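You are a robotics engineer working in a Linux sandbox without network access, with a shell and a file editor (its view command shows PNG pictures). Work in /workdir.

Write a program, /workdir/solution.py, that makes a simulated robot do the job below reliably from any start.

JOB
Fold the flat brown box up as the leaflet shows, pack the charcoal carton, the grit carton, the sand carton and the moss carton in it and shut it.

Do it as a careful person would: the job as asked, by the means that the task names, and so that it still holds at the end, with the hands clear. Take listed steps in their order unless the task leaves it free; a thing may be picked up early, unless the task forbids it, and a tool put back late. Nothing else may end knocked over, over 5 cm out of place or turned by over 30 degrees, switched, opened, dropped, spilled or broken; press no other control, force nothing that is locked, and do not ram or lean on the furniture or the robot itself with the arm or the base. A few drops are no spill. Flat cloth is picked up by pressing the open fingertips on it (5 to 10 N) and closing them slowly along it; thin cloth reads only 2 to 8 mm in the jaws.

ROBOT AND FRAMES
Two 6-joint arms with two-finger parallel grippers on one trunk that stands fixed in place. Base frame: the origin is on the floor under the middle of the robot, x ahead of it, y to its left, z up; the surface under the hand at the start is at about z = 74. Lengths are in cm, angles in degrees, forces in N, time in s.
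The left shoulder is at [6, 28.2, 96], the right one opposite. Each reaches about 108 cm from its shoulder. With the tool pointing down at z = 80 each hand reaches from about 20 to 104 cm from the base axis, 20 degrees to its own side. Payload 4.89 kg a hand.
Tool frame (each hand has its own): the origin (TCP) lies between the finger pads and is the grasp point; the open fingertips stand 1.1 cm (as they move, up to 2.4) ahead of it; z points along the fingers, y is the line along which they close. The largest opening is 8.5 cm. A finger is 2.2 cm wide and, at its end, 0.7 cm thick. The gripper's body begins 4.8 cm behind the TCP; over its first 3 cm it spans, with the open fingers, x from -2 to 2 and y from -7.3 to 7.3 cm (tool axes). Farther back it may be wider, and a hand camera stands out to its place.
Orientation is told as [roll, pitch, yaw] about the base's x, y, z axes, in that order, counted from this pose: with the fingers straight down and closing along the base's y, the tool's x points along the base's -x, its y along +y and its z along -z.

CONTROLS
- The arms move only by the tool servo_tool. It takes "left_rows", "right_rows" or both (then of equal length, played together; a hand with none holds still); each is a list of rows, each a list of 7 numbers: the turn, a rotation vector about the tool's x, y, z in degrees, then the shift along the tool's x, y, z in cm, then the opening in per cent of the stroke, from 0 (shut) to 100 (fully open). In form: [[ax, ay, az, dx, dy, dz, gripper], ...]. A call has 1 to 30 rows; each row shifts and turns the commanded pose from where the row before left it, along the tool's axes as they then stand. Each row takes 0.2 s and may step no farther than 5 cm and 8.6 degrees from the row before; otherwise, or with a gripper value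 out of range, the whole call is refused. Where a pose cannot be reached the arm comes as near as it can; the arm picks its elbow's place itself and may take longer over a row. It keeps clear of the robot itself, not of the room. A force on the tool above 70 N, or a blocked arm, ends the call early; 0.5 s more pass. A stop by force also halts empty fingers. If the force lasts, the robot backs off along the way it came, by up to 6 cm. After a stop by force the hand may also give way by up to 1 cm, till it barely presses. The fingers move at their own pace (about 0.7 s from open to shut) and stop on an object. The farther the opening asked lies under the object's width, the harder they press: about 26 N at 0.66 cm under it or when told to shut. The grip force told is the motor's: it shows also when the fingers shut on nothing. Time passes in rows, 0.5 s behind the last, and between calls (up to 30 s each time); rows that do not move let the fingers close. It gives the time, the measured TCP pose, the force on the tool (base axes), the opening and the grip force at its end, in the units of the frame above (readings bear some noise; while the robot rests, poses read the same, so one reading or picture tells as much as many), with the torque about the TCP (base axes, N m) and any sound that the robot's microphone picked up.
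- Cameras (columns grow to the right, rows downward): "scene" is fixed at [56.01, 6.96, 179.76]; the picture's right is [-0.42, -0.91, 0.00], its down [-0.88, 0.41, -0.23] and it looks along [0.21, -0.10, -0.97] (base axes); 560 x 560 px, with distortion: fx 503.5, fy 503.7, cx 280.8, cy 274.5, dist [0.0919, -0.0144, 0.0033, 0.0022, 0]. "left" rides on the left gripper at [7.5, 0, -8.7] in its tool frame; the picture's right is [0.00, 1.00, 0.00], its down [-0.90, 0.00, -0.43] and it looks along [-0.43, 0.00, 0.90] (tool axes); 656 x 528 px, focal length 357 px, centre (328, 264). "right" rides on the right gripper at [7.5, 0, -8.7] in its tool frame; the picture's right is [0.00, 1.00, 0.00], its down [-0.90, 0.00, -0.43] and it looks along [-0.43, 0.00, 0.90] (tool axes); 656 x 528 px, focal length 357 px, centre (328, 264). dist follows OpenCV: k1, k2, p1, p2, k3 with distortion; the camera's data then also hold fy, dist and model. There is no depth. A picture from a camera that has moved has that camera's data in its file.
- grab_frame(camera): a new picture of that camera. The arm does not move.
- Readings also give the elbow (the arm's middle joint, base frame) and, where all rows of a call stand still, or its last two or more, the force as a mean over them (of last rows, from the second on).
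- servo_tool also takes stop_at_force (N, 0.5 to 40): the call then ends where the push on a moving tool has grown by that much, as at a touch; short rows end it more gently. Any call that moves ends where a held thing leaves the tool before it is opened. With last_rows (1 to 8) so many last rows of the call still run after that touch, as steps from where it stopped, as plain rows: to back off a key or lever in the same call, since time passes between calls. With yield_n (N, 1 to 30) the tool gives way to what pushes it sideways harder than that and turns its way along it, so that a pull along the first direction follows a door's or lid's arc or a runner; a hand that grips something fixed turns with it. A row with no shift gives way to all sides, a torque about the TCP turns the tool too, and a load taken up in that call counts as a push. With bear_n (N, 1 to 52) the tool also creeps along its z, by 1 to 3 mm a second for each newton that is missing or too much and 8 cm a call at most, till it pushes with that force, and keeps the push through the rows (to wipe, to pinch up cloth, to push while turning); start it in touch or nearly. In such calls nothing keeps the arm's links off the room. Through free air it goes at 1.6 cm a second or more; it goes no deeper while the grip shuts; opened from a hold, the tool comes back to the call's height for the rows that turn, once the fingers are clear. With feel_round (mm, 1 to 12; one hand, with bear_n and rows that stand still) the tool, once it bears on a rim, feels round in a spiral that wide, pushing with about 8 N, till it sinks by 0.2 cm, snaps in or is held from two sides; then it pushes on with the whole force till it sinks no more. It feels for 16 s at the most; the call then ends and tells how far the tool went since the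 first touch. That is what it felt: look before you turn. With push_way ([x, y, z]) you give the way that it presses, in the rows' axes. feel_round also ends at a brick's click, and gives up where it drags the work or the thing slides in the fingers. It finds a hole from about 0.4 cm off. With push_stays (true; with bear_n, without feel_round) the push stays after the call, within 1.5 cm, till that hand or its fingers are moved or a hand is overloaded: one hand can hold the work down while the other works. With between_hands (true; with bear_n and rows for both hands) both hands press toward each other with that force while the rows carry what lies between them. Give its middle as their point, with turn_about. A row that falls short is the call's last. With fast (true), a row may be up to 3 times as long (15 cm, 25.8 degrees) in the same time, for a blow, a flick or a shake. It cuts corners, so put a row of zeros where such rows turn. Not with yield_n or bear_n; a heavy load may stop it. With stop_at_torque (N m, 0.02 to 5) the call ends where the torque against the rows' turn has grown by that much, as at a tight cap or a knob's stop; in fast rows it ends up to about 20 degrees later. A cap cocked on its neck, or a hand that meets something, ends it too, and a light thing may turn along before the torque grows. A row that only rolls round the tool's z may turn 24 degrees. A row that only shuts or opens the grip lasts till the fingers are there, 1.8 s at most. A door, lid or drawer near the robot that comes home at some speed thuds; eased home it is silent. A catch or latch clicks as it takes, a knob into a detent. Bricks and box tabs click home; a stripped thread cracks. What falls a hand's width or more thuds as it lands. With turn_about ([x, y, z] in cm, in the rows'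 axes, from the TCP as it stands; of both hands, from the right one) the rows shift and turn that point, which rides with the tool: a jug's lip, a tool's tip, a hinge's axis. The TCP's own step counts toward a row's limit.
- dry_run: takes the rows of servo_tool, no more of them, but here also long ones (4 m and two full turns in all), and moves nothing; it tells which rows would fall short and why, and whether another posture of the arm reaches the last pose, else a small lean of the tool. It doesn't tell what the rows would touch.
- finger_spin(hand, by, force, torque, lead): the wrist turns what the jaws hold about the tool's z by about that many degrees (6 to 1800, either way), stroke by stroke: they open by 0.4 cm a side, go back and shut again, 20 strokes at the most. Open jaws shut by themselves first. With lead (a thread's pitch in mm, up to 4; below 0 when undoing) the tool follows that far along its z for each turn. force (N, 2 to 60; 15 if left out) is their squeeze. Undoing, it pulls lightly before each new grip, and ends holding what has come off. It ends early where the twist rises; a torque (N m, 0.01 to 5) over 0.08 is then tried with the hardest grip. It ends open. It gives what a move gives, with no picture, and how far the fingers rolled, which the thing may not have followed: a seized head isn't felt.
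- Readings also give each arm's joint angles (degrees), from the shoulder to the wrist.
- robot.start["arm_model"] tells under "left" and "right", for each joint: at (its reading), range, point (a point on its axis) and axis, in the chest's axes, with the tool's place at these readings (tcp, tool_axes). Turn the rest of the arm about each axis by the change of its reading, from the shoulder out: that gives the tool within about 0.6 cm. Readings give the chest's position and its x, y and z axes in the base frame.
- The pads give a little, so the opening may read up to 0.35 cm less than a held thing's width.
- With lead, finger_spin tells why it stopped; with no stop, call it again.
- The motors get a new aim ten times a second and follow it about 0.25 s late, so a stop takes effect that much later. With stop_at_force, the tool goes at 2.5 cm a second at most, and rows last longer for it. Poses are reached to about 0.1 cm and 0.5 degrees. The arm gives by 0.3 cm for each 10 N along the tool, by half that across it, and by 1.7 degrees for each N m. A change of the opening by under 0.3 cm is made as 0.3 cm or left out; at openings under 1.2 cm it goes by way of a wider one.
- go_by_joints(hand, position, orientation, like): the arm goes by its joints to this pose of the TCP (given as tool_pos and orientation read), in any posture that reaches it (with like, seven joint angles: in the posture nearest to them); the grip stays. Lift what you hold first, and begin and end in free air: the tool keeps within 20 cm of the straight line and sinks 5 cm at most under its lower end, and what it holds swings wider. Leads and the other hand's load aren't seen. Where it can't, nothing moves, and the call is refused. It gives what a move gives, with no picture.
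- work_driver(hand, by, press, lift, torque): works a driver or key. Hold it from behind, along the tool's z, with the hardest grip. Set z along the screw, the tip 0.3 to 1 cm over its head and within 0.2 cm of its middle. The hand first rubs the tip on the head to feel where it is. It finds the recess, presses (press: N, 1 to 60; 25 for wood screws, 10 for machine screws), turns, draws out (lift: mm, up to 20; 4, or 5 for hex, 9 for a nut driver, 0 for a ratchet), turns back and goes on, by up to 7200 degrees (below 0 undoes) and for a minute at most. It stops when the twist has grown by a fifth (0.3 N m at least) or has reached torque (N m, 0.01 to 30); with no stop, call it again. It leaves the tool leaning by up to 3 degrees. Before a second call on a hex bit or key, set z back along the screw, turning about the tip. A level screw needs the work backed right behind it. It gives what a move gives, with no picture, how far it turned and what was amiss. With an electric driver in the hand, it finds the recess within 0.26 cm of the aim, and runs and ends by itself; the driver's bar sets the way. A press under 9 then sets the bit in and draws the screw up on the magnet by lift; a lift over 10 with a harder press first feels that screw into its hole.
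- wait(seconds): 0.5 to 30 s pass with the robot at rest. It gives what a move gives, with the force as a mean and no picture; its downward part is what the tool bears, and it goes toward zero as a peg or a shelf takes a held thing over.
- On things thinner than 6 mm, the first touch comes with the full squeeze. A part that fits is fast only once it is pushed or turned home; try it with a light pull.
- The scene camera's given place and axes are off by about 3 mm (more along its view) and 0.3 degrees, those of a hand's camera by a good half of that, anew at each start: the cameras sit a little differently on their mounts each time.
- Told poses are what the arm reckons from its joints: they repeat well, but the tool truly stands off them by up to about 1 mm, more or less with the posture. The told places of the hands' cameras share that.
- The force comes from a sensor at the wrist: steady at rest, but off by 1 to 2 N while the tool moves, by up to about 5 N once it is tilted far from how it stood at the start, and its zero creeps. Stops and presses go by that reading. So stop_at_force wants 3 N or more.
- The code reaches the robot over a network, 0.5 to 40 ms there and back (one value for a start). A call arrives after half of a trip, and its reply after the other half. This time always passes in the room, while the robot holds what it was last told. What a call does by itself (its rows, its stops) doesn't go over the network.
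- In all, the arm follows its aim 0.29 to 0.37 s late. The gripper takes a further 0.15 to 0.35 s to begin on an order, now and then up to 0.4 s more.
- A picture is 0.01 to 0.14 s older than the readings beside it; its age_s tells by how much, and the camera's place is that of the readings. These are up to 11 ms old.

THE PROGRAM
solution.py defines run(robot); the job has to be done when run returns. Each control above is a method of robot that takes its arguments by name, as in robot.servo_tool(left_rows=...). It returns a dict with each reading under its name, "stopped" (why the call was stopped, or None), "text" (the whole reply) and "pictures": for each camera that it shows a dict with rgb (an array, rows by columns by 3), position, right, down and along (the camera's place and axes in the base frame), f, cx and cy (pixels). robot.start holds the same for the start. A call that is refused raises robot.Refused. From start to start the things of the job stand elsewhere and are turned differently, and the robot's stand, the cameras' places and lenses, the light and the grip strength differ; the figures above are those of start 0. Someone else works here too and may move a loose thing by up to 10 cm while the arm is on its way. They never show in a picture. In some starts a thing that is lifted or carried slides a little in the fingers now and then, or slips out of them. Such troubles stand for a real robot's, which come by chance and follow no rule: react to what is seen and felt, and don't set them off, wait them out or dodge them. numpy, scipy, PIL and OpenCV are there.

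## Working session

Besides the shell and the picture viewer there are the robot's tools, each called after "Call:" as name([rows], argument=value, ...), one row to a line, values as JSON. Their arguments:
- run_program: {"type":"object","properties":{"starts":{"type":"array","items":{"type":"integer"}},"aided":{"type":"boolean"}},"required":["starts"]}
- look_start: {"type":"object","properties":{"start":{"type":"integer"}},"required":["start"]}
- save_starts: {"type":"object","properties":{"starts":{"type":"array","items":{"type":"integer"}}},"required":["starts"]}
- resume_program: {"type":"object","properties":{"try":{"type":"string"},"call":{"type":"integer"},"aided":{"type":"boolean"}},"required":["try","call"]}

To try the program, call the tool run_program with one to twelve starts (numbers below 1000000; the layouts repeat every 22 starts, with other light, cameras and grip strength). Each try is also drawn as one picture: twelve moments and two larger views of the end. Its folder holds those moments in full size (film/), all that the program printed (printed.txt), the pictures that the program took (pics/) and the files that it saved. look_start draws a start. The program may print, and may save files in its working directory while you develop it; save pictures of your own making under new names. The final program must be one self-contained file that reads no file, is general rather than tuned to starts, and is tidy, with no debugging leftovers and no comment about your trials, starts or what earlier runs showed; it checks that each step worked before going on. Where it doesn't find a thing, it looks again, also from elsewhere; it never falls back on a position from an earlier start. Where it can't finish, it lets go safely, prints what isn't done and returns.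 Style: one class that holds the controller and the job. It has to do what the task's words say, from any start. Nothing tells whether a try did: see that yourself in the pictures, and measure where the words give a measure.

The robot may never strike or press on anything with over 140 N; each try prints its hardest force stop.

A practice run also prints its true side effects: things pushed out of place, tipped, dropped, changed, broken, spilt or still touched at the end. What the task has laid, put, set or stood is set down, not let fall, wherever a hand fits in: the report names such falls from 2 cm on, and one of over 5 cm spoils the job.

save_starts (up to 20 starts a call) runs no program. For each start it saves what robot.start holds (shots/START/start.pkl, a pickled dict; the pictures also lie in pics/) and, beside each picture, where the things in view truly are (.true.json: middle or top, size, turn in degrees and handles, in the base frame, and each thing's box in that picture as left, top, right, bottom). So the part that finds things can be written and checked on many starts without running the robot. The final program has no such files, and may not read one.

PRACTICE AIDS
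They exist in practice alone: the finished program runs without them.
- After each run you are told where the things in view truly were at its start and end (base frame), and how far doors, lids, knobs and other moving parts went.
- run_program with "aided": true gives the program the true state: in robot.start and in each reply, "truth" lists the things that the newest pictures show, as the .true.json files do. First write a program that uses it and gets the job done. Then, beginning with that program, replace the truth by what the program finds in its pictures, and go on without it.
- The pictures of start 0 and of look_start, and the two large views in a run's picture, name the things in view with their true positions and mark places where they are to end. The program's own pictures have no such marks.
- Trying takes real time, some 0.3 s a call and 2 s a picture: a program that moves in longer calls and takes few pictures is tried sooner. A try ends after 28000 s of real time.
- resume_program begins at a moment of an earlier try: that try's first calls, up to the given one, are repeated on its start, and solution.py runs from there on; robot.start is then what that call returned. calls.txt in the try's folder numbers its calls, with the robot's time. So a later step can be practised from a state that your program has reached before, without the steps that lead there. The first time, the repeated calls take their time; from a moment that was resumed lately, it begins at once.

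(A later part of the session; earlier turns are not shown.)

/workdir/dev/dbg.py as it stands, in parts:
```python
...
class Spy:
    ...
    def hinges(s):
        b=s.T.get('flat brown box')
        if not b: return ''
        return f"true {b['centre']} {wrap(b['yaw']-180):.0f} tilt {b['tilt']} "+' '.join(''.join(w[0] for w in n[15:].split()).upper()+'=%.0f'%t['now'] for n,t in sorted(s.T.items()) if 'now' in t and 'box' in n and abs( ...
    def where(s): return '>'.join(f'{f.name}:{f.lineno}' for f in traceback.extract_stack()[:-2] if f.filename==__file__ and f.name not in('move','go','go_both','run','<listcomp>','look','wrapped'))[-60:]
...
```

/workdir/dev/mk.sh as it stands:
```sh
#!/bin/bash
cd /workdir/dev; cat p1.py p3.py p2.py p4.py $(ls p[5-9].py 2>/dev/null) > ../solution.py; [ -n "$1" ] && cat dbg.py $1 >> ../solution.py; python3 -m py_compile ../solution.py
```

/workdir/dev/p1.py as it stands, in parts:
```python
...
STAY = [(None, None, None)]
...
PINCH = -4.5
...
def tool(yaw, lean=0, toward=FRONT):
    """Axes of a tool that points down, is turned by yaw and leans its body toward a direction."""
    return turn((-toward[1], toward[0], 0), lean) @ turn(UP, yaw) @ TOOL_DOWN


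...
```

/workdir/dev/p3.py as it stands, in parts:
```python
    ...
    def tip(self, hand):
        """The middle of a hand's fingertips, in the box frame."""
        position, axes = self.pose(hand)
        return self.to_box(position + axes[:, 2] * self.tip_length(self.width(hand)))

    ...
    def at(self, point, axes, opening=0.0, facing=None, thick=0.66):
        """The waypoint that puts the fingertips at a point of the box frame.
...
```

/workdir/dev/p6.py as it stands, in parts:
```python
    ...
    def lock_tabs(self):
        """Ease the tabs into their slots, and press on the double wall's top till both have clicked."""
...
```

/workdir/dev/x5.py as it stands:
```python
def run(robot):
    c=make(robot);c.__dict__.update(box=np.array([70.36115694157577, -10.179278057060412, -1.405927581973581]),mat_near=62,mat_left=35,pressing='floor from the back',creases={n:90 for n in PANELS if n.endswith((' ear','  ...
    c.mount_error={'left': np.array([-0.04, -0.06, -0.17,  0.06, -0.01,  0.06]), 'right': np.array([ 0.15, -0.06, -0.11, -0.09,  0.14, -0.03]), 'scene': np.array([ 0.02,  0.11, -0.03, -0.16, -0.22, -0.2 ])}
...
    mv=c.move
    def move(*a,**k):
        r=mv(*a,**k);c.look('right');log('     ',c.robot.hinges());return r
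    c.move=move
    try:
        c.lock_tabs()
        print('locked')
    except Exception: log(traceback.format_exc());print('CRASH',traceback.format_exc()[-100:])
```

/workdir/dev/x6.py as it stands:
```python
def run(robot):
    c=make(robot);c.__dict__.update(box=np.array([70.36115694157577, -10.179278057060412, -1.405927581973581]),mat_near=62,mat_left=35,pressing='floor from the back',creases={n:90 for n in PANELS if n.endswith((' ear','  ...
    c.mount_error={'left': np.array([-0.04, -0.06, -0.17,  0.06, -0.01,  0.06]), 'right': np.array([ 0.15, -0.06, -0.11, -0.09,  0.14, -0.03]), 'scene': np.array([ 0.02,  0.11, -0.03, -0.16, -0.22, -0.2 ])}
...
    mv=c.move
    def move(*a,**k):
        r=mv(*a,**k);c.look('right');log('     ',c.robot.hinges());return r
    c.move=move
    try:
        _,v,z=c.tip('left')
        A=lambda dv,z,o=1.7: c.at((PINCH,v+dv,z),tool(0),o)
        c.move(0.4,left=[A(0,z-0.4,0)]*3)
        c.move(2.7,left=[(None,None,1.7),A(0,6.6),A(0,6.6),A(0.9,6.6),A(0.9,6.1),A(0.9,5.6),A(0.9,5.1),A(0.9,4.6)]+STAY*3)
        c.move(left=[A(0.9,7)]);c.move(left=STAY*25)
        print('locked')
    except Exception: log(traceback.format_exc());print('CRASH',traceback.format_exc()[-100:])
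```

Call:
resume_program(try="102_start303", call=81, aided=true)

```text
start 303: the program ran to its end; ended at 200 s after 9 calls; force stops 0; side effects: kit box is still touched; picture: runs/107_start303/film.png
truly, at the start (base frame, cm): flat brown box middle [80.2, -7.4, 74.2], turned 174.0 degrees; charcoal carton middle [66.6, 17.3, 75.0], turned 89.0 degrees; flat brown box inside top [80.2, -7.6, 74.3], turned 174.0 degrees; grit carton middle [83.5, 19.6, 75.0], turned -45.0 degrees; sand carton middle [81.2, 35.5, 75.0], turned -126.0 degrees; moss carton middle [99.5, 21.7, 75.0], turned -151.0 degrees; finial middle [68.2, 43.4, 75.4], turned -90.0 degrees; finial middle [68.2, 48.0, 75.4], turned -90.0 degrees; finial middle [72.8, 43.4, 75.4], turned -90.0 degrees; finial middle [72.8, 48.0, 75.4], turned -90.0 degrees; corner post middle [81.8, 46.5, 81.9], turned -90.0 degrees; flat brown box right back ear middle [67.8, -17.5, 74.2], turned to -0.0 degrees (shut 90.0, open 0.0); flat brown box right side middle [68.9, -6.3, 74.2], turned to -0.0 degrees (shut 90.0, open 0.0); corner post middle [86.4, 46.5, 81.9], turned -90.0 degrees; flat brown box right lid wing middle [67.8, -28.8, 74.1], turned to -0.0 degrees (shut 90.0, open 0.0); flat brown box right front ear middle [70.1, 4.9, 74.2], turned to 0.0 degrees (shut 90.0, open 0.0)
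truly, at the end (base frame, cm): flat brown box middle [70.4, -10.3, 74.1], turned 178.0 degrees; charcoal carton middle [66.6, 17.3, 75.0], turned 89.0 degrees; flat brown box inside top [70.3, -10.5, 74.3], turned 178.0 degrees; grit carton middle [83.5, 19.6, 75.0], turned -45.0 degrees; sand carton middle [81.2, 35.5, 75.0], turned -126.0 degrees; moss carton middle [99.5, 21.7, 75.0], turned -151.0 degrees; flat brown box inner wall middle [70.7, -1.0, 79.8], turned to 64.2 degrees (shut 90.0, open 0.0); flat brown box left back ear middle [75.8, -18.8, 76.8], turned to 90.5 degrees (shut 90.0, open 0.0); flat brown box right back ear middle [64.3, -18.5, 76.8], turned to 89.6 degrees (shut 90.0, open 0.0); flat brown box right front ear middle [64.9, -1.7, 76.8], turned to 88.2 degrees (shut 90.0, open 0.0); flat brown box back wall middle [70.0, -21.7, 74.2], turned to 0.3 degrees (shut 90.0, open 0.0); flat brown box wall top middle [70.8, 1.6, 78.7], turned to 46.6 degrees (shut 90.0, open 0.0); flat brown box front wall middle [70.7, 0.0, 76.2], turned to 51.6 degrees (shut 90.0, open 0.0); flat brown box left side middle [79.0, -10.6, 76.8], turned to 89.4 degrees (shut 90.0, open 0.0); flat brown box right side middle [61.7, -10.0, 76.8], turned to 89.4 degrees (shut 90.0, open 0.0); flat brown box left front ear middle [76.4, -2.2, 76.8], turned to 88.7 degrees (shut 90.0, open 0.0)
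truly, parts that move: flat brown box right back ear turns from 90 (shut) to 0 (open) degrees: -0 at the start, -0 to 89.6 on the way, 89.6 at the end; flat brown box right side turns from 90 (shut) to 0 (open) degrees: -0 at the start, -0 to 89.4 on the way, 89.4 at the end; flat brown box right lid wing turns from 90 (shut) to 0 (open) degrees: -0 at the start, -0 to -0 on the way, -0 at the end; flat brown box right front ear turns from 90 (shut) to 0 (open) degrees: 0 at the start, 0 to 89.6 on the way, 88.2 at the end; flat brown box inner wall turns from 90 (shut) to 0 (open) degrees: 110.6 at the start, 64.2 to 110.6 on the way, 64.2 at the end; flat brown box front wall turns from 90 (shut) to 0 (open) degrees: 90 at the start, 51.6 to 90 on the way, 51.6 at the end; flat brown box wall top turns from 90 (shut) to 0 (open) degrees: 69.4 at the start, 46.6 to 69.5 on the way, 46.6 at the end; flat brown box left back ear turns from 90 (shut) to 0 (open) degrees: 90.5 at the start, 90.5 to 90.5 on the way, 90.5 at the end
locked
```

```bash
cd /workdir/dev; R=$(ls -d ../runs/1*_start303 | tail -1); cat $R/log.txt | sed 's/true.*tilt 0//; s/LBE=.. //; s/RBE=.. //' | cut -c1-170 | head -22
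```

```text
[-4.53  8.23  1.64] [-1.14 -2.63 -8.  ] 0.95 None
 FW=90 IW=111 LS=89 RFE=90 RS=89 WT=69
2 t=190  l [-4.53  8.23  1.64] F[-3.5 -1.5 -0.3] w0.95 pin[-4  1 35] 
       FW=90 IW=111 LS=89 RFE=90 RS=89 WT=70
4 t=194  l [-4.45  8.98  5.72] F[-2.9 -2.4 17.1] w1.85 pin[-3  2 34] 
       FW=90 IW=109 LS=89 RFE=90 RS=89 WT=70
6 t=195  l [-4.51  9.18  7.26] F[-0.4  0.3 -0.1] w1.76 pin[-4  2 34] 
       FW=90 IW=109 LS=89 RFE=90 RS=89 WT=69
8 t=200  l [-4.51  9.19  7.27] F[-0.2  0.1  0.1] w1.76 pin[-4  1 35] 
       FW=52 IW=64 LFE=89 LS=89 RFE=88 RS=89 WT=47
PRINT locked
```

```bash
cd /workdir/dev; sed -i "s/'=%.0f'%t\['now'\]/'=%.1f'%t['now']/" dbg.py; python - <<'E'
s=open('x5.py').read()
s=s.replace("        c.lock_tabs()\n","""        _,v,z=c.tip('left')
        A=lambda u,dv,z,o=1.7: c.at((u,v+dv,z),tool(0),o)
        def press(u,u2,zz): c.move(2.7,left=[(None,None,1.7),A(u,0,6.6),A(u,0,6.6),A(u2,0.9,6.6),A(u2,0.9,6.1),A(u2,0.9,5.6),A(u2,0.9,5.1),A(u2,0.9,4.6),A(u2,0.9,zz)]+STAY*3)
        def pinch(u,u2,zz): c.move(2.7,left=[A(u,0.9,6.6),A(u2,0,6.6),A(u2,0,6.6),A(u2,0,zz),(None,None,0.0)]+STAY*2)
        press(PINCH,PINCH,3.7)
        c.move(0.3,left=[A(PINCH,1.5,3.9)]*2);c.move(0.3,left=[A(PINCH,0.3,3.9)]*2)
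        pinch(PINCH,0,1.0);press(0,0,4.2)
        pinch(0,4.5,1.0);press(4.5,4.5,4.2)
        c.move(left=[A(4.5,0.9,7)]);c.move(left=STAY*25)
""")
open('x6.py','w').write(s)
E
./mk.sh x6.py
```

```text
(no output)
```

Call:
resume_program(try="102_start303", call=81, aided=true)

```text
start 303: the program ran to its end; ended at 219 s after 19 calls; force stops 0; side effects: kit box is still touched; picture: runs/108_start303/film.png
truly, at the start (base frame, cm): flat brown box middle [80.2, -7.4, 74.2], turned 174.0 degrees; charcoal carton middle [66.6, 17.3, 75.0], turned 89.0 degrees; flat brown box inside top [80.2, -7.6, 74.3], turned 174.0 degrees; grit carton middle [83.5, 19.6, 75.0], turned -45.0 degrees; sand carton middle [81.2, 35.5, 75.0], turned -126.0 degrees; moss carton middle [99.5, 21.7, 75.0], turned -151.0 degrees; finial middle [68.2, 43.4, 75.4], turned -90.0 degrees; finial middle [68.2, 48.0, 75.4], turned -90.0 degrees; finial middle [72.8, 43.4, 75.4], turned -90.0 degrees; finial middle [72.8, 48.0, 75.4], turned -90.0 degrees; corner post middle [81.8, 46.5, 81.9], turned -90.0 degrees; flat brown box right back ear middle [67.8, -17.5, 74.2], turned to -0.0 degrees (shut 90.0, open 0.0); flat brown box right side middle [68.9, -6.3, 74.2], turned to -0.0 degrees (shut 90.0, open 0.0); corner post middle [86.4, 46.5, 81.9], turned -90.0 degrees; flat brown box right lid wing middle [67.8, -28.8, 74.1], turned to -0.0 degrees (shut 90.0, open 0.0); flat brown box right front ear middle [70.1, 4.9, 74.2], turned to 0.0 degrees (shut 90.0, open 0.0)
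truly, at the end (base frame, cm): flat brown box middle [70.4, -10.3, 74.1], turned 178.0 degrees; charcoal carton middle [66.6, 17.3, 75.0], turned 89.0 degrees; flat brown box inside top [70.4, -10.5, 74.3], turned 178.0 degrees; grit carton middle [83.5, 19.6, 75.0], turned -45.0 degrees; sand carton middle [81.2, 35.5, 75.0], turned -126.0 degrees; moss carton middle [99.5, 21.7, 75.0], turned -151.0 degrees; flat brown box inner wall middle [70.7, -1.0, 79.7], turned to 64.9 degrees (shut 90.0, open 0.0); flat brown box left back ear middle [75.8, -18.8, 76.8], turned to 90.4 degrees (shut 90.0, open 0.0); flat brown box right back ear middle [64.3, -18.5, 76.8], turned to 89.6 degrees (shut 90.0, open 0.0); flat brown box left front ear middle [76.4, -2.1, 76.8], turned to 88.7 degrees (shut 90.0, open 0.0); flat brown box back wall middle [70.0, -21.6, 74.2], turned to 0.3 degrees (shut 90.0, open 0.0); flat brown box wall top middle [70.8, 1.6, 78.7], turned to 46.6 degrees (shut 90.0, open 0.0); flat brown box front wall middle [70.7, 0.0, 76.2], turned to 51.6 degrees (shut 90.0, open 0.0); flat brown box left side middle [79.0, -10.6, 76.8], turned to 89.4 degrees (shut 90.0, open 0.0); flat brown box right side middle [61.7, -10.0, 76.8], turned to 89.4 degrees (shut 90.0, open 0.0); flat brown box right front ear middle [64.9, -1.7, 76.8], turned to 88.2 degrees (shut 90.0, open 0.0)
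truly, parts that move: flat brown box right back ear turns from 90 (shut) to 0 (open) degrees: -0 at the start, -0 to 89.6 on the way, 89.6 at the end; flat brown box right side turns from 90 (shut) to 0 (open) degrees: -0 at the start, -0 to 89.4 on the way, 89.4 at the end; flat brown box right lid wing turns from 90 (shut) to 0 (open) degrees: -0 at the start, -0 to -0 on the way, -0 at the end; flat brown box right front ear turns from 90 (shut) to 0 (open) degrees: 0 at the start, 0 to 89.6 on the way, 88.2 at the end; flat brown box inner wall turns from 90 (shut) to 0 (open) degrees: 110.6 at the start, 64.9 to 110.6 on the way, 64.9 at the end; flat brown box front wall turns from 90 (shut) to 0 (open) degrees: 90 at the start, 51.6 to 90 on the way, 51.6 at the end; flat brown box wall top turns from 90 (shut) to 0 (open) degrees: 69.4 at the start, 46.6 to 70.1 on the way, 46.6 at the end; flat brown box left back ear turns from 90 (shut) to 0 (open) degrees: 90.5 at the start, 90.4 to 90.5 on the way, 90.4 at the end
locked
```

```bash
cd /workdir/dev; R=$(ls -d ../runs/1*_start303 | tail -1); cat $R/log.txt | sed 's/true.*tilt 0//; s/LBE=.... //; s/RBE=.... //' | cut -c1-170 | head -26
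```

```text
[-4.53  8.23  1.64] [-1.14 -2.63 -8.  ] 0.95 None
 FW=90.0 IW=110.6 LS=89.4 RFE=89.6 RS=89.4 WT=69.4
2 t=194 press:1296 l [-4.32  8.78  4.95] F[ 0.5 -7.  17.5] w2.21 pin[-4  2 34] 
       FW=89.7 IW=108.8 LS=89.4 RFE=89.6 RS=89.4 WT=69.7
4 t=196  l [-4.32  9.5   5.18] F[-2.1 -2.4 20.9] w1.96 pin[-3  1 34] 
       FW=89.8 IW=108.8 LS=89.4 RFE=89.6 RS=89.4 WT=69.7
6 t=197  l [-4.32  8.43  4.75] F[ 2.6 -3.5  9.9] w2.21 pin[-4  2 34] 
       FW=89.8 IW=108.8 LS=89.4 RFE=89.6 RS=89.4 WT=69.6
8 t=201 pinch:1297 l [0.02 8.19 1.2 ] F[ 1.2 -3.2  0.5] w0.95 pin[-4  2 34] 
       FW=90.0 IW=110.2 LS=89.4 RFE=89.6 RS=89.4 WT=69.9
10 t=205 press:1296 l [0.1  9.08 5.14] F[-0.7 -1.5 12.7] w1.96 pin[-3  2 34] 
       FW=89.8 IW=109.0 LS=89.4 RFE=89.6 RS=89.4 WT=69.6
12 t=209 pinch:1297 l [4.56 8.15 1.27] F[ 0.9 -2.7  0.2] w0.95 pin[-4  2 35] 
       FW=90.0 IW=110.0 LS=89.4 RFE=89.6 RS=89.4 WT=70.1
14 t=212 press:1296 l [4.61 9.1  5.14] F[-0.6 -1.5 12.1] w1.96 pin[-4  1 34] 
       FW=89.8 IW=109.0 LS=89.4 RFE=89.6 RS=89.4 WT=69.6
16 t=214  l [4.53 9.17 7.26] F[-0.4  0.2 -0.4] w1.71 pin[-3  2 34] 
       FW=89.8 IW=109.1 LS=89.4 RFE=89.6 RS=89.4 WT=69.5
18 t=219  l [4.52 9.16 7.27] F[-0.2  0.1 -0.2] w1.71 pin[-4  2 34] 
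       FW=51.6 IW=64.9 LFE=88.7 LS=89.4 RFE=88.2 RS=89.4 WT=46.6
PRINT locked
```

```bash
cd /workdir/dev; python - <<'E'
s=open('x5.py').read()
s=s.replace("        c.lock_tabs()\n","""        _,v,z=c.tip('left')
        A=lambda u,dv,z,o=0.0: c.at((u,v+dv,z),tool(0),o)
        c.move(4.5,left=[A(PINCH,0,z-0.1),(None,None,1.7),A(PINCH,0,6.6,1.7),A(PINCH,-0.2,6.6,1.7),(None,None,0.0)]+[A(PINCH,-0.2,zz) for zz in (6.1,5.6,5.2,5.2)])
        for zz in (4.9,4.6,4.4): c.move(left=[A(PINCH,-0.2,zz)]*2)
        c.move(left=[A(PINCH,0,7)]);c.move(left=STAY*25)
""")
open('x6.py','w').write(s)
E
./mk.sh x6.py
```

```text
(no output)
```

Call:
resume_program(try="102_start303", call=81, aided=true)

```text
start 303: the program ran to its end; ended at 202 s after 13 calls; force stops 0; side effects: kit box is still touched; picture: runs/109_start303/film.png
truly, at the start (base frame, cm): flat brown box middle [80.2, -7.4, 74.2], turned 174.0 degrees; charcoal carton middle [66.6, 17.3, 75.0], turned 89.0 degrees; flat brown box inside top [80.2, -7.6, 74.3], turned 174.0 degrees; grit carton middle [83.5, 19.6, 75.0], turned -45.0 degrees; sand carton middle [81.2, 35.5, 75.0], turned -126.0 degrees; moss carton middle [99.5, 21.7, 75.0], turned -151.0 degrees; finial middle [68.2, 43.4, 75.4], turned -90.0 degrees; finial middle [68.2, 48.0, 75.4], turned -90.0 degrees; finial middle [72.8, 43.4, 75.4], turned -90.0 degrees; finial middle [72.8, 48.0, 75.4], turned -90.0 degrees; corner post middle [81.8, 46.5, 81.9], turned -90.0 degrees; flat brown box right back ear middle [67.8, -17.5, 74.2], turned to -0.0 degrees (shut 90.0, open 0.0); flat brown box right side middle [68.9, -6.3, 74.2], turned to -0.0 degrees (shut 90.0, open 0.0); corner post middle [86.4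, 46.5, 81.9], turned -90.0 degrees; flat brown box right lid wing middle [67.8, -28.8, 74.1], turned to -0.0 degrees (shut 90.0, open 0.0); flat brown box right front ear middle [70.1, 4.9, 74.2], turned to 0.0 degrees (shut 90.0, open 0.0)
truly, at the end (base frame, cm): flat brown box middle [70.4, -10.3, 74.1], turned 178.0 degrees; charcoal carton middle [66.6, 17.3, 75.0], turned 89.0 degrees; flat brown box inside top [70.4, -10.5, 74.3], turned 178.0 degrees; grit carton middle [83.5, 19.6, 75.0], turned -45.0 degrees; sand carton middle [81.2, 35.5, 75.0], turned -126.0 degrees; moss carton middle [99.5, 21.7, 75.0], turned -151.0 degrees; flat brown box inner wall middle [70.7, -1.0, 79.8], turned to 64.2 degrees (shut 90.0, open 0.0); flat brown box left back ear middle [75.8, -18.8, 76.8], turned to 90.5 degrees (shut 90.0, open 0.0); flat brown box right back ear middle [64.3, -18.5, 76.8], turned to 89.6 degrees (shut 90.0, open 0.0); flat brown box right front ear middle [64.9, -1.7, 76.8], turned to 88.2 degrees (shut 90.0, open 0.0); flat brown box back wall middle [70.0, -21.7, 74.2], turned to 0.3 degrees (shut 90.0, open 0.0); flat brown box wall top middle [70.8, 1.5, 78.7], turned to 46.6 degrees (shut 90.0, open 0.0); flat brown box front wall middle [70.7, 0.0, 76.2], turned to 51.6 degrees (shut 90.0, open 0.0); flat brown box left side middle [79.0, -10.6, 76.8], turned to 89.4 degrees (shut 90.0, open 0.0); flat brown box right side middle [61.7, -10.0, 76.8], turned to 89.4 degrees (shut 90.0, open 0.0); flat brown box left front ear middle [76.4, -2.2, 76.8], turned to 88.7 degrees (shut 90.0, open 0.0)
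truly, parts that move: flat brown box right back ear turns from 90 (shut) to 0 (open) degrees: -0 at the start, -0 to 89.6 on the way, 89.6 at the end; flat brown box right side turns from 90 (shut) to 0 (open) degrees: -0 at the start, -0 to 89.4 on the way, 89.4 at the end; flat brown box right lid wing turns from 90 (shut) to 0 (open) degrees: -0 at the start, -0 to -0 on the way, -0 at the end; flat brown box right front ear turns from 90 (shut) to 0 (open) degrees: 0 at the start, 0 to 89.6 on the way, 88.2 at the end; flat brown box inner wall turns from 90 (shut) to 0 (open) degrees: 110.6 at the start, 64.2 to 110.6 on the way, 64.2 at the end; flat brown box front wall turns from 90 (shut) to 0 (open) degrees: 90 at the start, 51.6 to 90 on the way, 51.6 at the end; flat brown box wall top turns from 90 (shut) to 0 (open) degrees: 69.4 at the start, 46.6 to 69.5 on the way, 46.6 at the end; flat brown box left back ear turns from 90 (shut) to 0 (open) degrees: 90.5 at the start, 90.5 to 90.5 on the way, 90.5 at the end
locked
```

```bash
cd /workdir/dev; R=$(ls -d ../runs/1*_start303 | tail -1); cat $R/log.txt | sed 's/true.*tilt 0//; s/LBE=.... //; s/RBE=.... //' | cut -c1-170 | head -26
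```

```text
[-4.53  8.23  1.64] [-1.14 -2.63 -8.  ] 0.95 None
 FW=90.0 IW=110.6 LS=89.4 RFE=89.6 RS=89.4 WT=69.4
2 t=192  l [-4.48  8.09  5.78] F[-2.6  2.3  6.8] w0.0 pin[-4  1 34] 
       FW=89.9 IW=109.3 LS=89.4 RFE=89.6 RS=89.4 WT=69.4
4 t=194  l [-4.48  8.08  5.77] F[-5.1  3.  13.7] w0.0 pin[-4  1 34] 
       FW=89.9 IW=109.2 LS=89.4 RFE=89.6 RS=89.4 WT=69.4
6 t=195  l [-4.47  8.08  5.76] F[-4.6  1.2 17.6] w0.0 pin[-3  1 33] 
       FW=89.9 IW=109.2 LS=89.4 RFE=89.6 RS=89.4 WT=69.5
8 t=196  l [-4.47  8.08  5.75] F[-5.8  1.7 21.4] w0.0 pin[-3  1 33] 
       FW=89.9 IW=109.1 LS=89.4 RFE=89.6 RS=89.4 WT=69.5
10 t=197  l [-4.49  8.29  7.25] F[-0.1  0.2 -0.5] w0.0 pin[-4  2 34] 
       FW=89.8 IW=109.1 LS=89.4 RFE=89.6 RS=89.4 WT=69.4
12 t=202  l [-4.49  8.28  7.28] F[-0.2  0.1 -0.6] w0.0 pin[-4  1 34] 
       FW=51.6 IW=64.2 LFE=88.7 LS=89.4 RFE=88.2 RS=89.4 WT=46.6
PRINT locked
```

```bash
cd /workdir/dev; head -3 ../runs/104_start303/calls.txt; tail -8 ../runs/104_start303/calls.txt; tail -12 ../solution.py | cut -c1-150
```

```text
1 3.1 s servo_tool
2 3.1 s grab_frame
3 3.2 s grab_frame
80 186.1 s servo_tool
81 188.0 s servo_tool
82 190.0 s servo_tool
83 191.7 s servo_tool
84 192.9 s servo_tool
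85 194.6 s servo_tool
86 195.9 s servo_tool
87 202.2 s servo_tool
    mv=c.move
    def move(*a,**k):
        r=mv(*a,**k);c.look('right');log('     ',c.robot.hinges());return r
    c.move=move
    try:
        _,v,z=c.tip('left')
        A=lambda u,dv,z,o=0.0: c.at((u,v+dv,z),tool(0),o)
        c.move(4.5,left=[A(PINCH,0,z-0.1),(None,None,1.7),A(PINCH,0,6.6,1.7),A(PINCH,-0.2,6.6,1.7),(None,None,0.0)]+[A(PINCH,-0.2,zz) for zz in (6.1,5
        for zz in (4.9,4.6,4.4): c.move(left=[A(PINCH,-0.2,zz)]*2)
        c.move(left=[A(PINCH,0,7)]);c.move(left=STAY*25)
        print('locked')
    except Exception: log(traceback.format_exc());print('CRASH',traceback.format_exc()[-100:])
```

Call:
resume_program(try="104_start303", call=82, aided=true)

```text
start 303: the program ran to its end; ended at 204 s after 13 calls; force stops 0; side effects: kit box is still touched; picture: runs/110_start303/film.png
truly, at the start (base frame, cm): flat brown box middle [80.2, -7.4, 74.2], turned 174.0 degrees; charcoal carton middle [66.6, 17.3, 75.0], turned 89.0 degrees; flat brown box inside top [80.2, -7.6, 74.3], turned 174.0 degrees; grit carton middle [83.5, 19.6, 75.0], turned -45.0 degrees; sand carton middle [81.2, 35.5, 75.0], turned -126.0 degrees; moss carton middle [99.5, 21.7, 75.0], turned -151.0 degrees; finial middle [68.2, 43.4, 75.4], turned -90.0 degrees; finial middle [68.2, 48.0, 75.4], turned -90.0 degrees; finial middle [72.8, 43.4, 75.4], turned -90.0 degrees; finial middle [72.8, 48.0, 75.4], turned -90.0 degrees; corner post middle [81.8, 46.5, 81.9], turned -90.0 degrees; flat brown box right back ear middle [67.8, -17.5, 74.2], turned to -0.0 degrees (shut 90.0, open 0.0); flat brown box right side middle [68.9, -6.3, 74.2], turned to -0.0 degrees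 (shut 90.0, open 0.0); corner post middle [86.4, 46.5, 81.9], turned -90.0 degrees; flat brown box right lid wing middle [67.8, -28.8, 74.1], turned to -0.0 degrees (shut 90.0, open 0.0); flat brown box right front ear middle [70.1, 4.9, 74.2], turned to 0.0 degrees (shut 90.0, open 0.0)
truly, at the end (base frame, cm): flat brown box middle [70.4, -10.3, 74.1], turned 178.0 degrees; charcoal carton middle [66.6, 17.3, 75.0], turned 89.0 degrees; flat brown box inside top [70.4, -10.5, 74.3], turned 178.0 degrees; grit carton middle [83.5, 19.6, 75.0], turned -45.0 degrees; sand carton middle [81.2, 35.5, 75.0], turned -126.0 degrees; moss carton middle [99.5, 21.7, 75.0], turned -151.0 degrees; flat brown box wall top middle [70.7, -2.0, 79.6], turned to 69.6 degrees (shut 90.0, open 0.0); flat brown box left back ear middle [75.8, -18.8, 76.8], turned to 90.5 degrees (shut 90.0, open 0.0); flat brown box right front ear middle [65.0, -1.8, 76.8], turned to 89.6 degrees (shut 90.0, open 0.0); flat brown box right back ear middle [64.4, -18.5, 76.8], turned to 89.6 degrees (shut 90.0, open 0.0); flat brown box back wall middle [70.0, -21.6, 74.2], turned to 0.3 degrees (shut 90.0, open 0.0); flat brown box inner wall middle [70.7, -2.4, 77.1], turned to 108.4 degrees (shut 90.0, open 0.0); flat brown box front wall middle [70.7, -1.7, 76.8], turned to 89.8 degrees (shut 90.0, open 0.0); flat brown box left side middle [79.0, -10.6, 76.8], turned to 90.0 degrees (shut 90.0, open 0.0); flat brown box right side middle [61.7, -10.0, 76.8], turned to 90.0 degrees (shut 90.0, open 0.0); flat brown box left front ear middle [76.4, -2.2, 76.8], turned to 89.6 degrees (shut 90.0, open 0.0)
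truly, parts that move: flat brown box right back ear turns from 90 (shut) to 0 (open) degrees: -0 at the start, -0 to 89.6 on the way, 89.6 at the end; flat brown box right side turns from 90 (shut) to 0 (open) degrees: -0 at the start, -0 to 90 on the way, 90 at the end; flat brown box right lid wing turns from 90 (shut) to 0 (open) degrees: -0 at the start, -0 to -0 on the way, -0 at the end; flat brown box right front ear turns from 90 (shut) to 0 (open) degrees: 0 at the start, 0 to 97.2 on the way, 89.6 at the end; flat brown box left back ear turns from 90 (shut) to 0 (open) degrees: 90.5 at the start, 90.5 to 90.5 on the way, 90.5 at the end; flat brown box back wall turns from 90 (shut) to 0 (open) degrees: 0.2 at the start, 0.2 to 0.3 on the way, 0.3 at the end; flat brown box left side turns from 90 (shut) to 0 (open) degrees: 82.6 at the start, 82.6 to 90 on the way, 90 at the end; flat brown box left front ear turns from 90 (shut) to 0 (open) degrees: 89.6 at the start, 89.5 to 97.2 on the way, 89.6 at the end
locked
```

```bash
cd /workdir/dev; R=$(ls -d ../runs/1*_start303 | tail -1); cat $R/log.txt | sed 's/true.*tilt 0//; s/LBE=.... //; s/RBE=.... //' | cut -c1-170 | head -26
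```

```text
[-4.53  8.26  1.68] [-2.99 -0.57 -7.  ] 0.95 None
 FW=90.0 IW=109.7 LFE=89.6 LS=90.0 RFE=89.6 RS=90.0 WT=70.3
2 t=194  l [-4.43  8.05  5.77] F[-0.   0.4  6.8] w0.0 pin[-4  2 34] 
       FW=89.8 IW=108.7 LFE=89.6 LS=90.0 RFE=89.6 RS=90.0 WT=69.6
4 t=195  l [-4.43  8.04  5.75] F[-1.8  1.5 12.5] w0.0 pin[-3  2 34] 
       FW=89.8 IW=108.6 LFE=89.6 LS=90.0 RFE=89.6 RS=90.0 WT=69.6
6 t=196  l [-4.43  8.04  5.74] F[-3.1  2.3 16.8] w0.0 pin[-3  2 33] 
       FW=89.8 IW=108.6 LFE=89.6 LS=90.0 RFE=89.6 RS=90.0 WT=69.6
8 t=198  l [-4.42  8.03  5.74] F[-3.9  3.3 21. ] w0.0 pin[-2  2 33] 
       FW=89.8 IW=108.6 LFE=89.6 LS=90.0 RFE=89.6 RS=90.0 WT=69.7
10 t=198  l [-4.45  8.28  7.17] F[-0.7 -0.  -0.5] w0.0 pin[-3  2 34] 
       FW=89.8 IW=108.6 LFE=89.6 LS=90.0 RFE=89.6 RS=90.0 WT=69.6
12 t=204  l [-4.47  8.27  7.2 ] F[-0.6 -0.2 -0.5] w0.0 pin[-3  2 35] 
       FW=89.8 IW=108.4 LFE=89.6 LS=90.0 RFE=89.6 RS=90.0 WT=69.6
PRINT locked
```

```bash
cd /workdir/dev; ls; cat mk.sh; cat x6.py; grep -n "def " p6.py
```

```text
a.png
allmock.sh
b.png
bak12
bak13
bak14
bak15
bak16
cast.pkl
cast.py
cast2.py
cl.sh
cmpv.py
common.py
cov.py
cov2.py
cov3.py
cr.py
cset.pkl
cset.py
ct.pkl
ct.py
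ctr.py
data.py
dbg.py
drop.py
drop2.py
e.py
ed.py
far.py
final_v1.py
final_v2.py
final_v3.py
final_v4.py
gl.pkl
gl.py
gl2.py
head1.txt
head2.txt
head3.txt
jumps.py
kin.py
last.sh
leaf.png
m0.png
m1.png
m2.png
m3.png
mk.sh
mock.py
mock2.py
mont.py
nm.py
old
p1.py
p2.py
p3.py
p4.py
p5.py
p6.py
p7.py
r.png
res.py
rp.py
seq.py
show.py
sm.sh
t.py
tab.py
vt.py
x1.py
x2.py
x3.py
x3h.txt
x3t.txt
x4.py
x5.py
x6.py
xx.sh
#!/bin/bash
cd /workdir/dev; cat p1.py p3.py p2.py p4.py $(ls p[5-9].py 2>/dev/null) > ../solution.py; [ -n "$1" ] && cat dbg.py $1 >> ../solution.py; python3 -m py_compile ../solution.py
def run(robot):
    c=make(robot);c.__dict__.update(box=np.array([70.36115694157577, -10.179278057060412, -1.405927581973581]),mat_near=62,mat_left=35,pressing='floor from the back',creases={n:90 for n in PANELS if n.endswith((' ear',' side'))},bench=np.array([69,-10.36,0]))
    c.mount_error={'left': np.array([-0.04, -0.06, -0.17,  0.06, -0.01,  0.06]), 'right': np.array([ 0.15, -0.06, -0.11, -0.09,  0.14, -0.03]), 'scene': np.array([ 0.02,  0.11, -0.03, -0.16, -0.22, -0.2 ])}
    c.opening={h:0.0 for h in HANDS};log(c.tip('left'),c.force('left'),c.width('left'),robot.start['stopped']);c.look('right');log(c.robot.hinges())
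    mv=c.move
    def move(*a,**k):
        r=mv(*a,**k);c.look('right');log('     ',c.robot.hinges());return r
    c.move=move
    try:
        _,v,z=c.tip('left')
        A=lambda u,dv,z,o=0.0: c.at((u,v+dv,z),tool(0),o)
        c.move(4.5,left=[A(PINCH,0,z-0.1),(None,None,1.7),A(PINCH,0,6.6,1.7),A(PINCH,-0.2,6.6,1.7),(None,None,0.0)]+[A(PINCH,-0.2,zz) for zz in (6.1,5.6,5.2,5.2)])
        for zz in (4.9,4.6,4.4): c.move(left=[A(PINCH,-0.2,zz)]*2)
        c.move(left=[A(PINCH,0,7)]);c.move(left=STAY*25)
        print('locked')
    except Exception: log(traceback.format_exc());print('CRASH',traceback.format_exc()[-100:])
3:    def pull_blank(self):
26:    def pin(self, hold):
39:    def inspect(self, hand, v, names):
49:    def unfolded(self, names):
52:    def lift_edge(self, hand, spot, out, axes, push, track):
54:        def edge(inward, z):
77:    def fold_over(self, name, along, push, end, dwell, drift=0.0):
83:        def beside(r, z, aside=0.0):
97:    def raise_sides(self):
106:    def fold_ear(self, hand, name, lean):
120:    def fold_ears(self):
131:    def fork(self, v, z, lean, opening):
136:    def raise_front_wall(self):
150:    def roll_front_wall(self):
152:        def rolled(angle):
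180:    def lock_tabs(self):
193:    def fold_front_wall(self):
198:    def make_room_for_lid(self):
211:    def raise_back_wall(self):
213:        def tray_at(angle, gap=-0.45):
228:    def fold_wings_and_flap(self):
```

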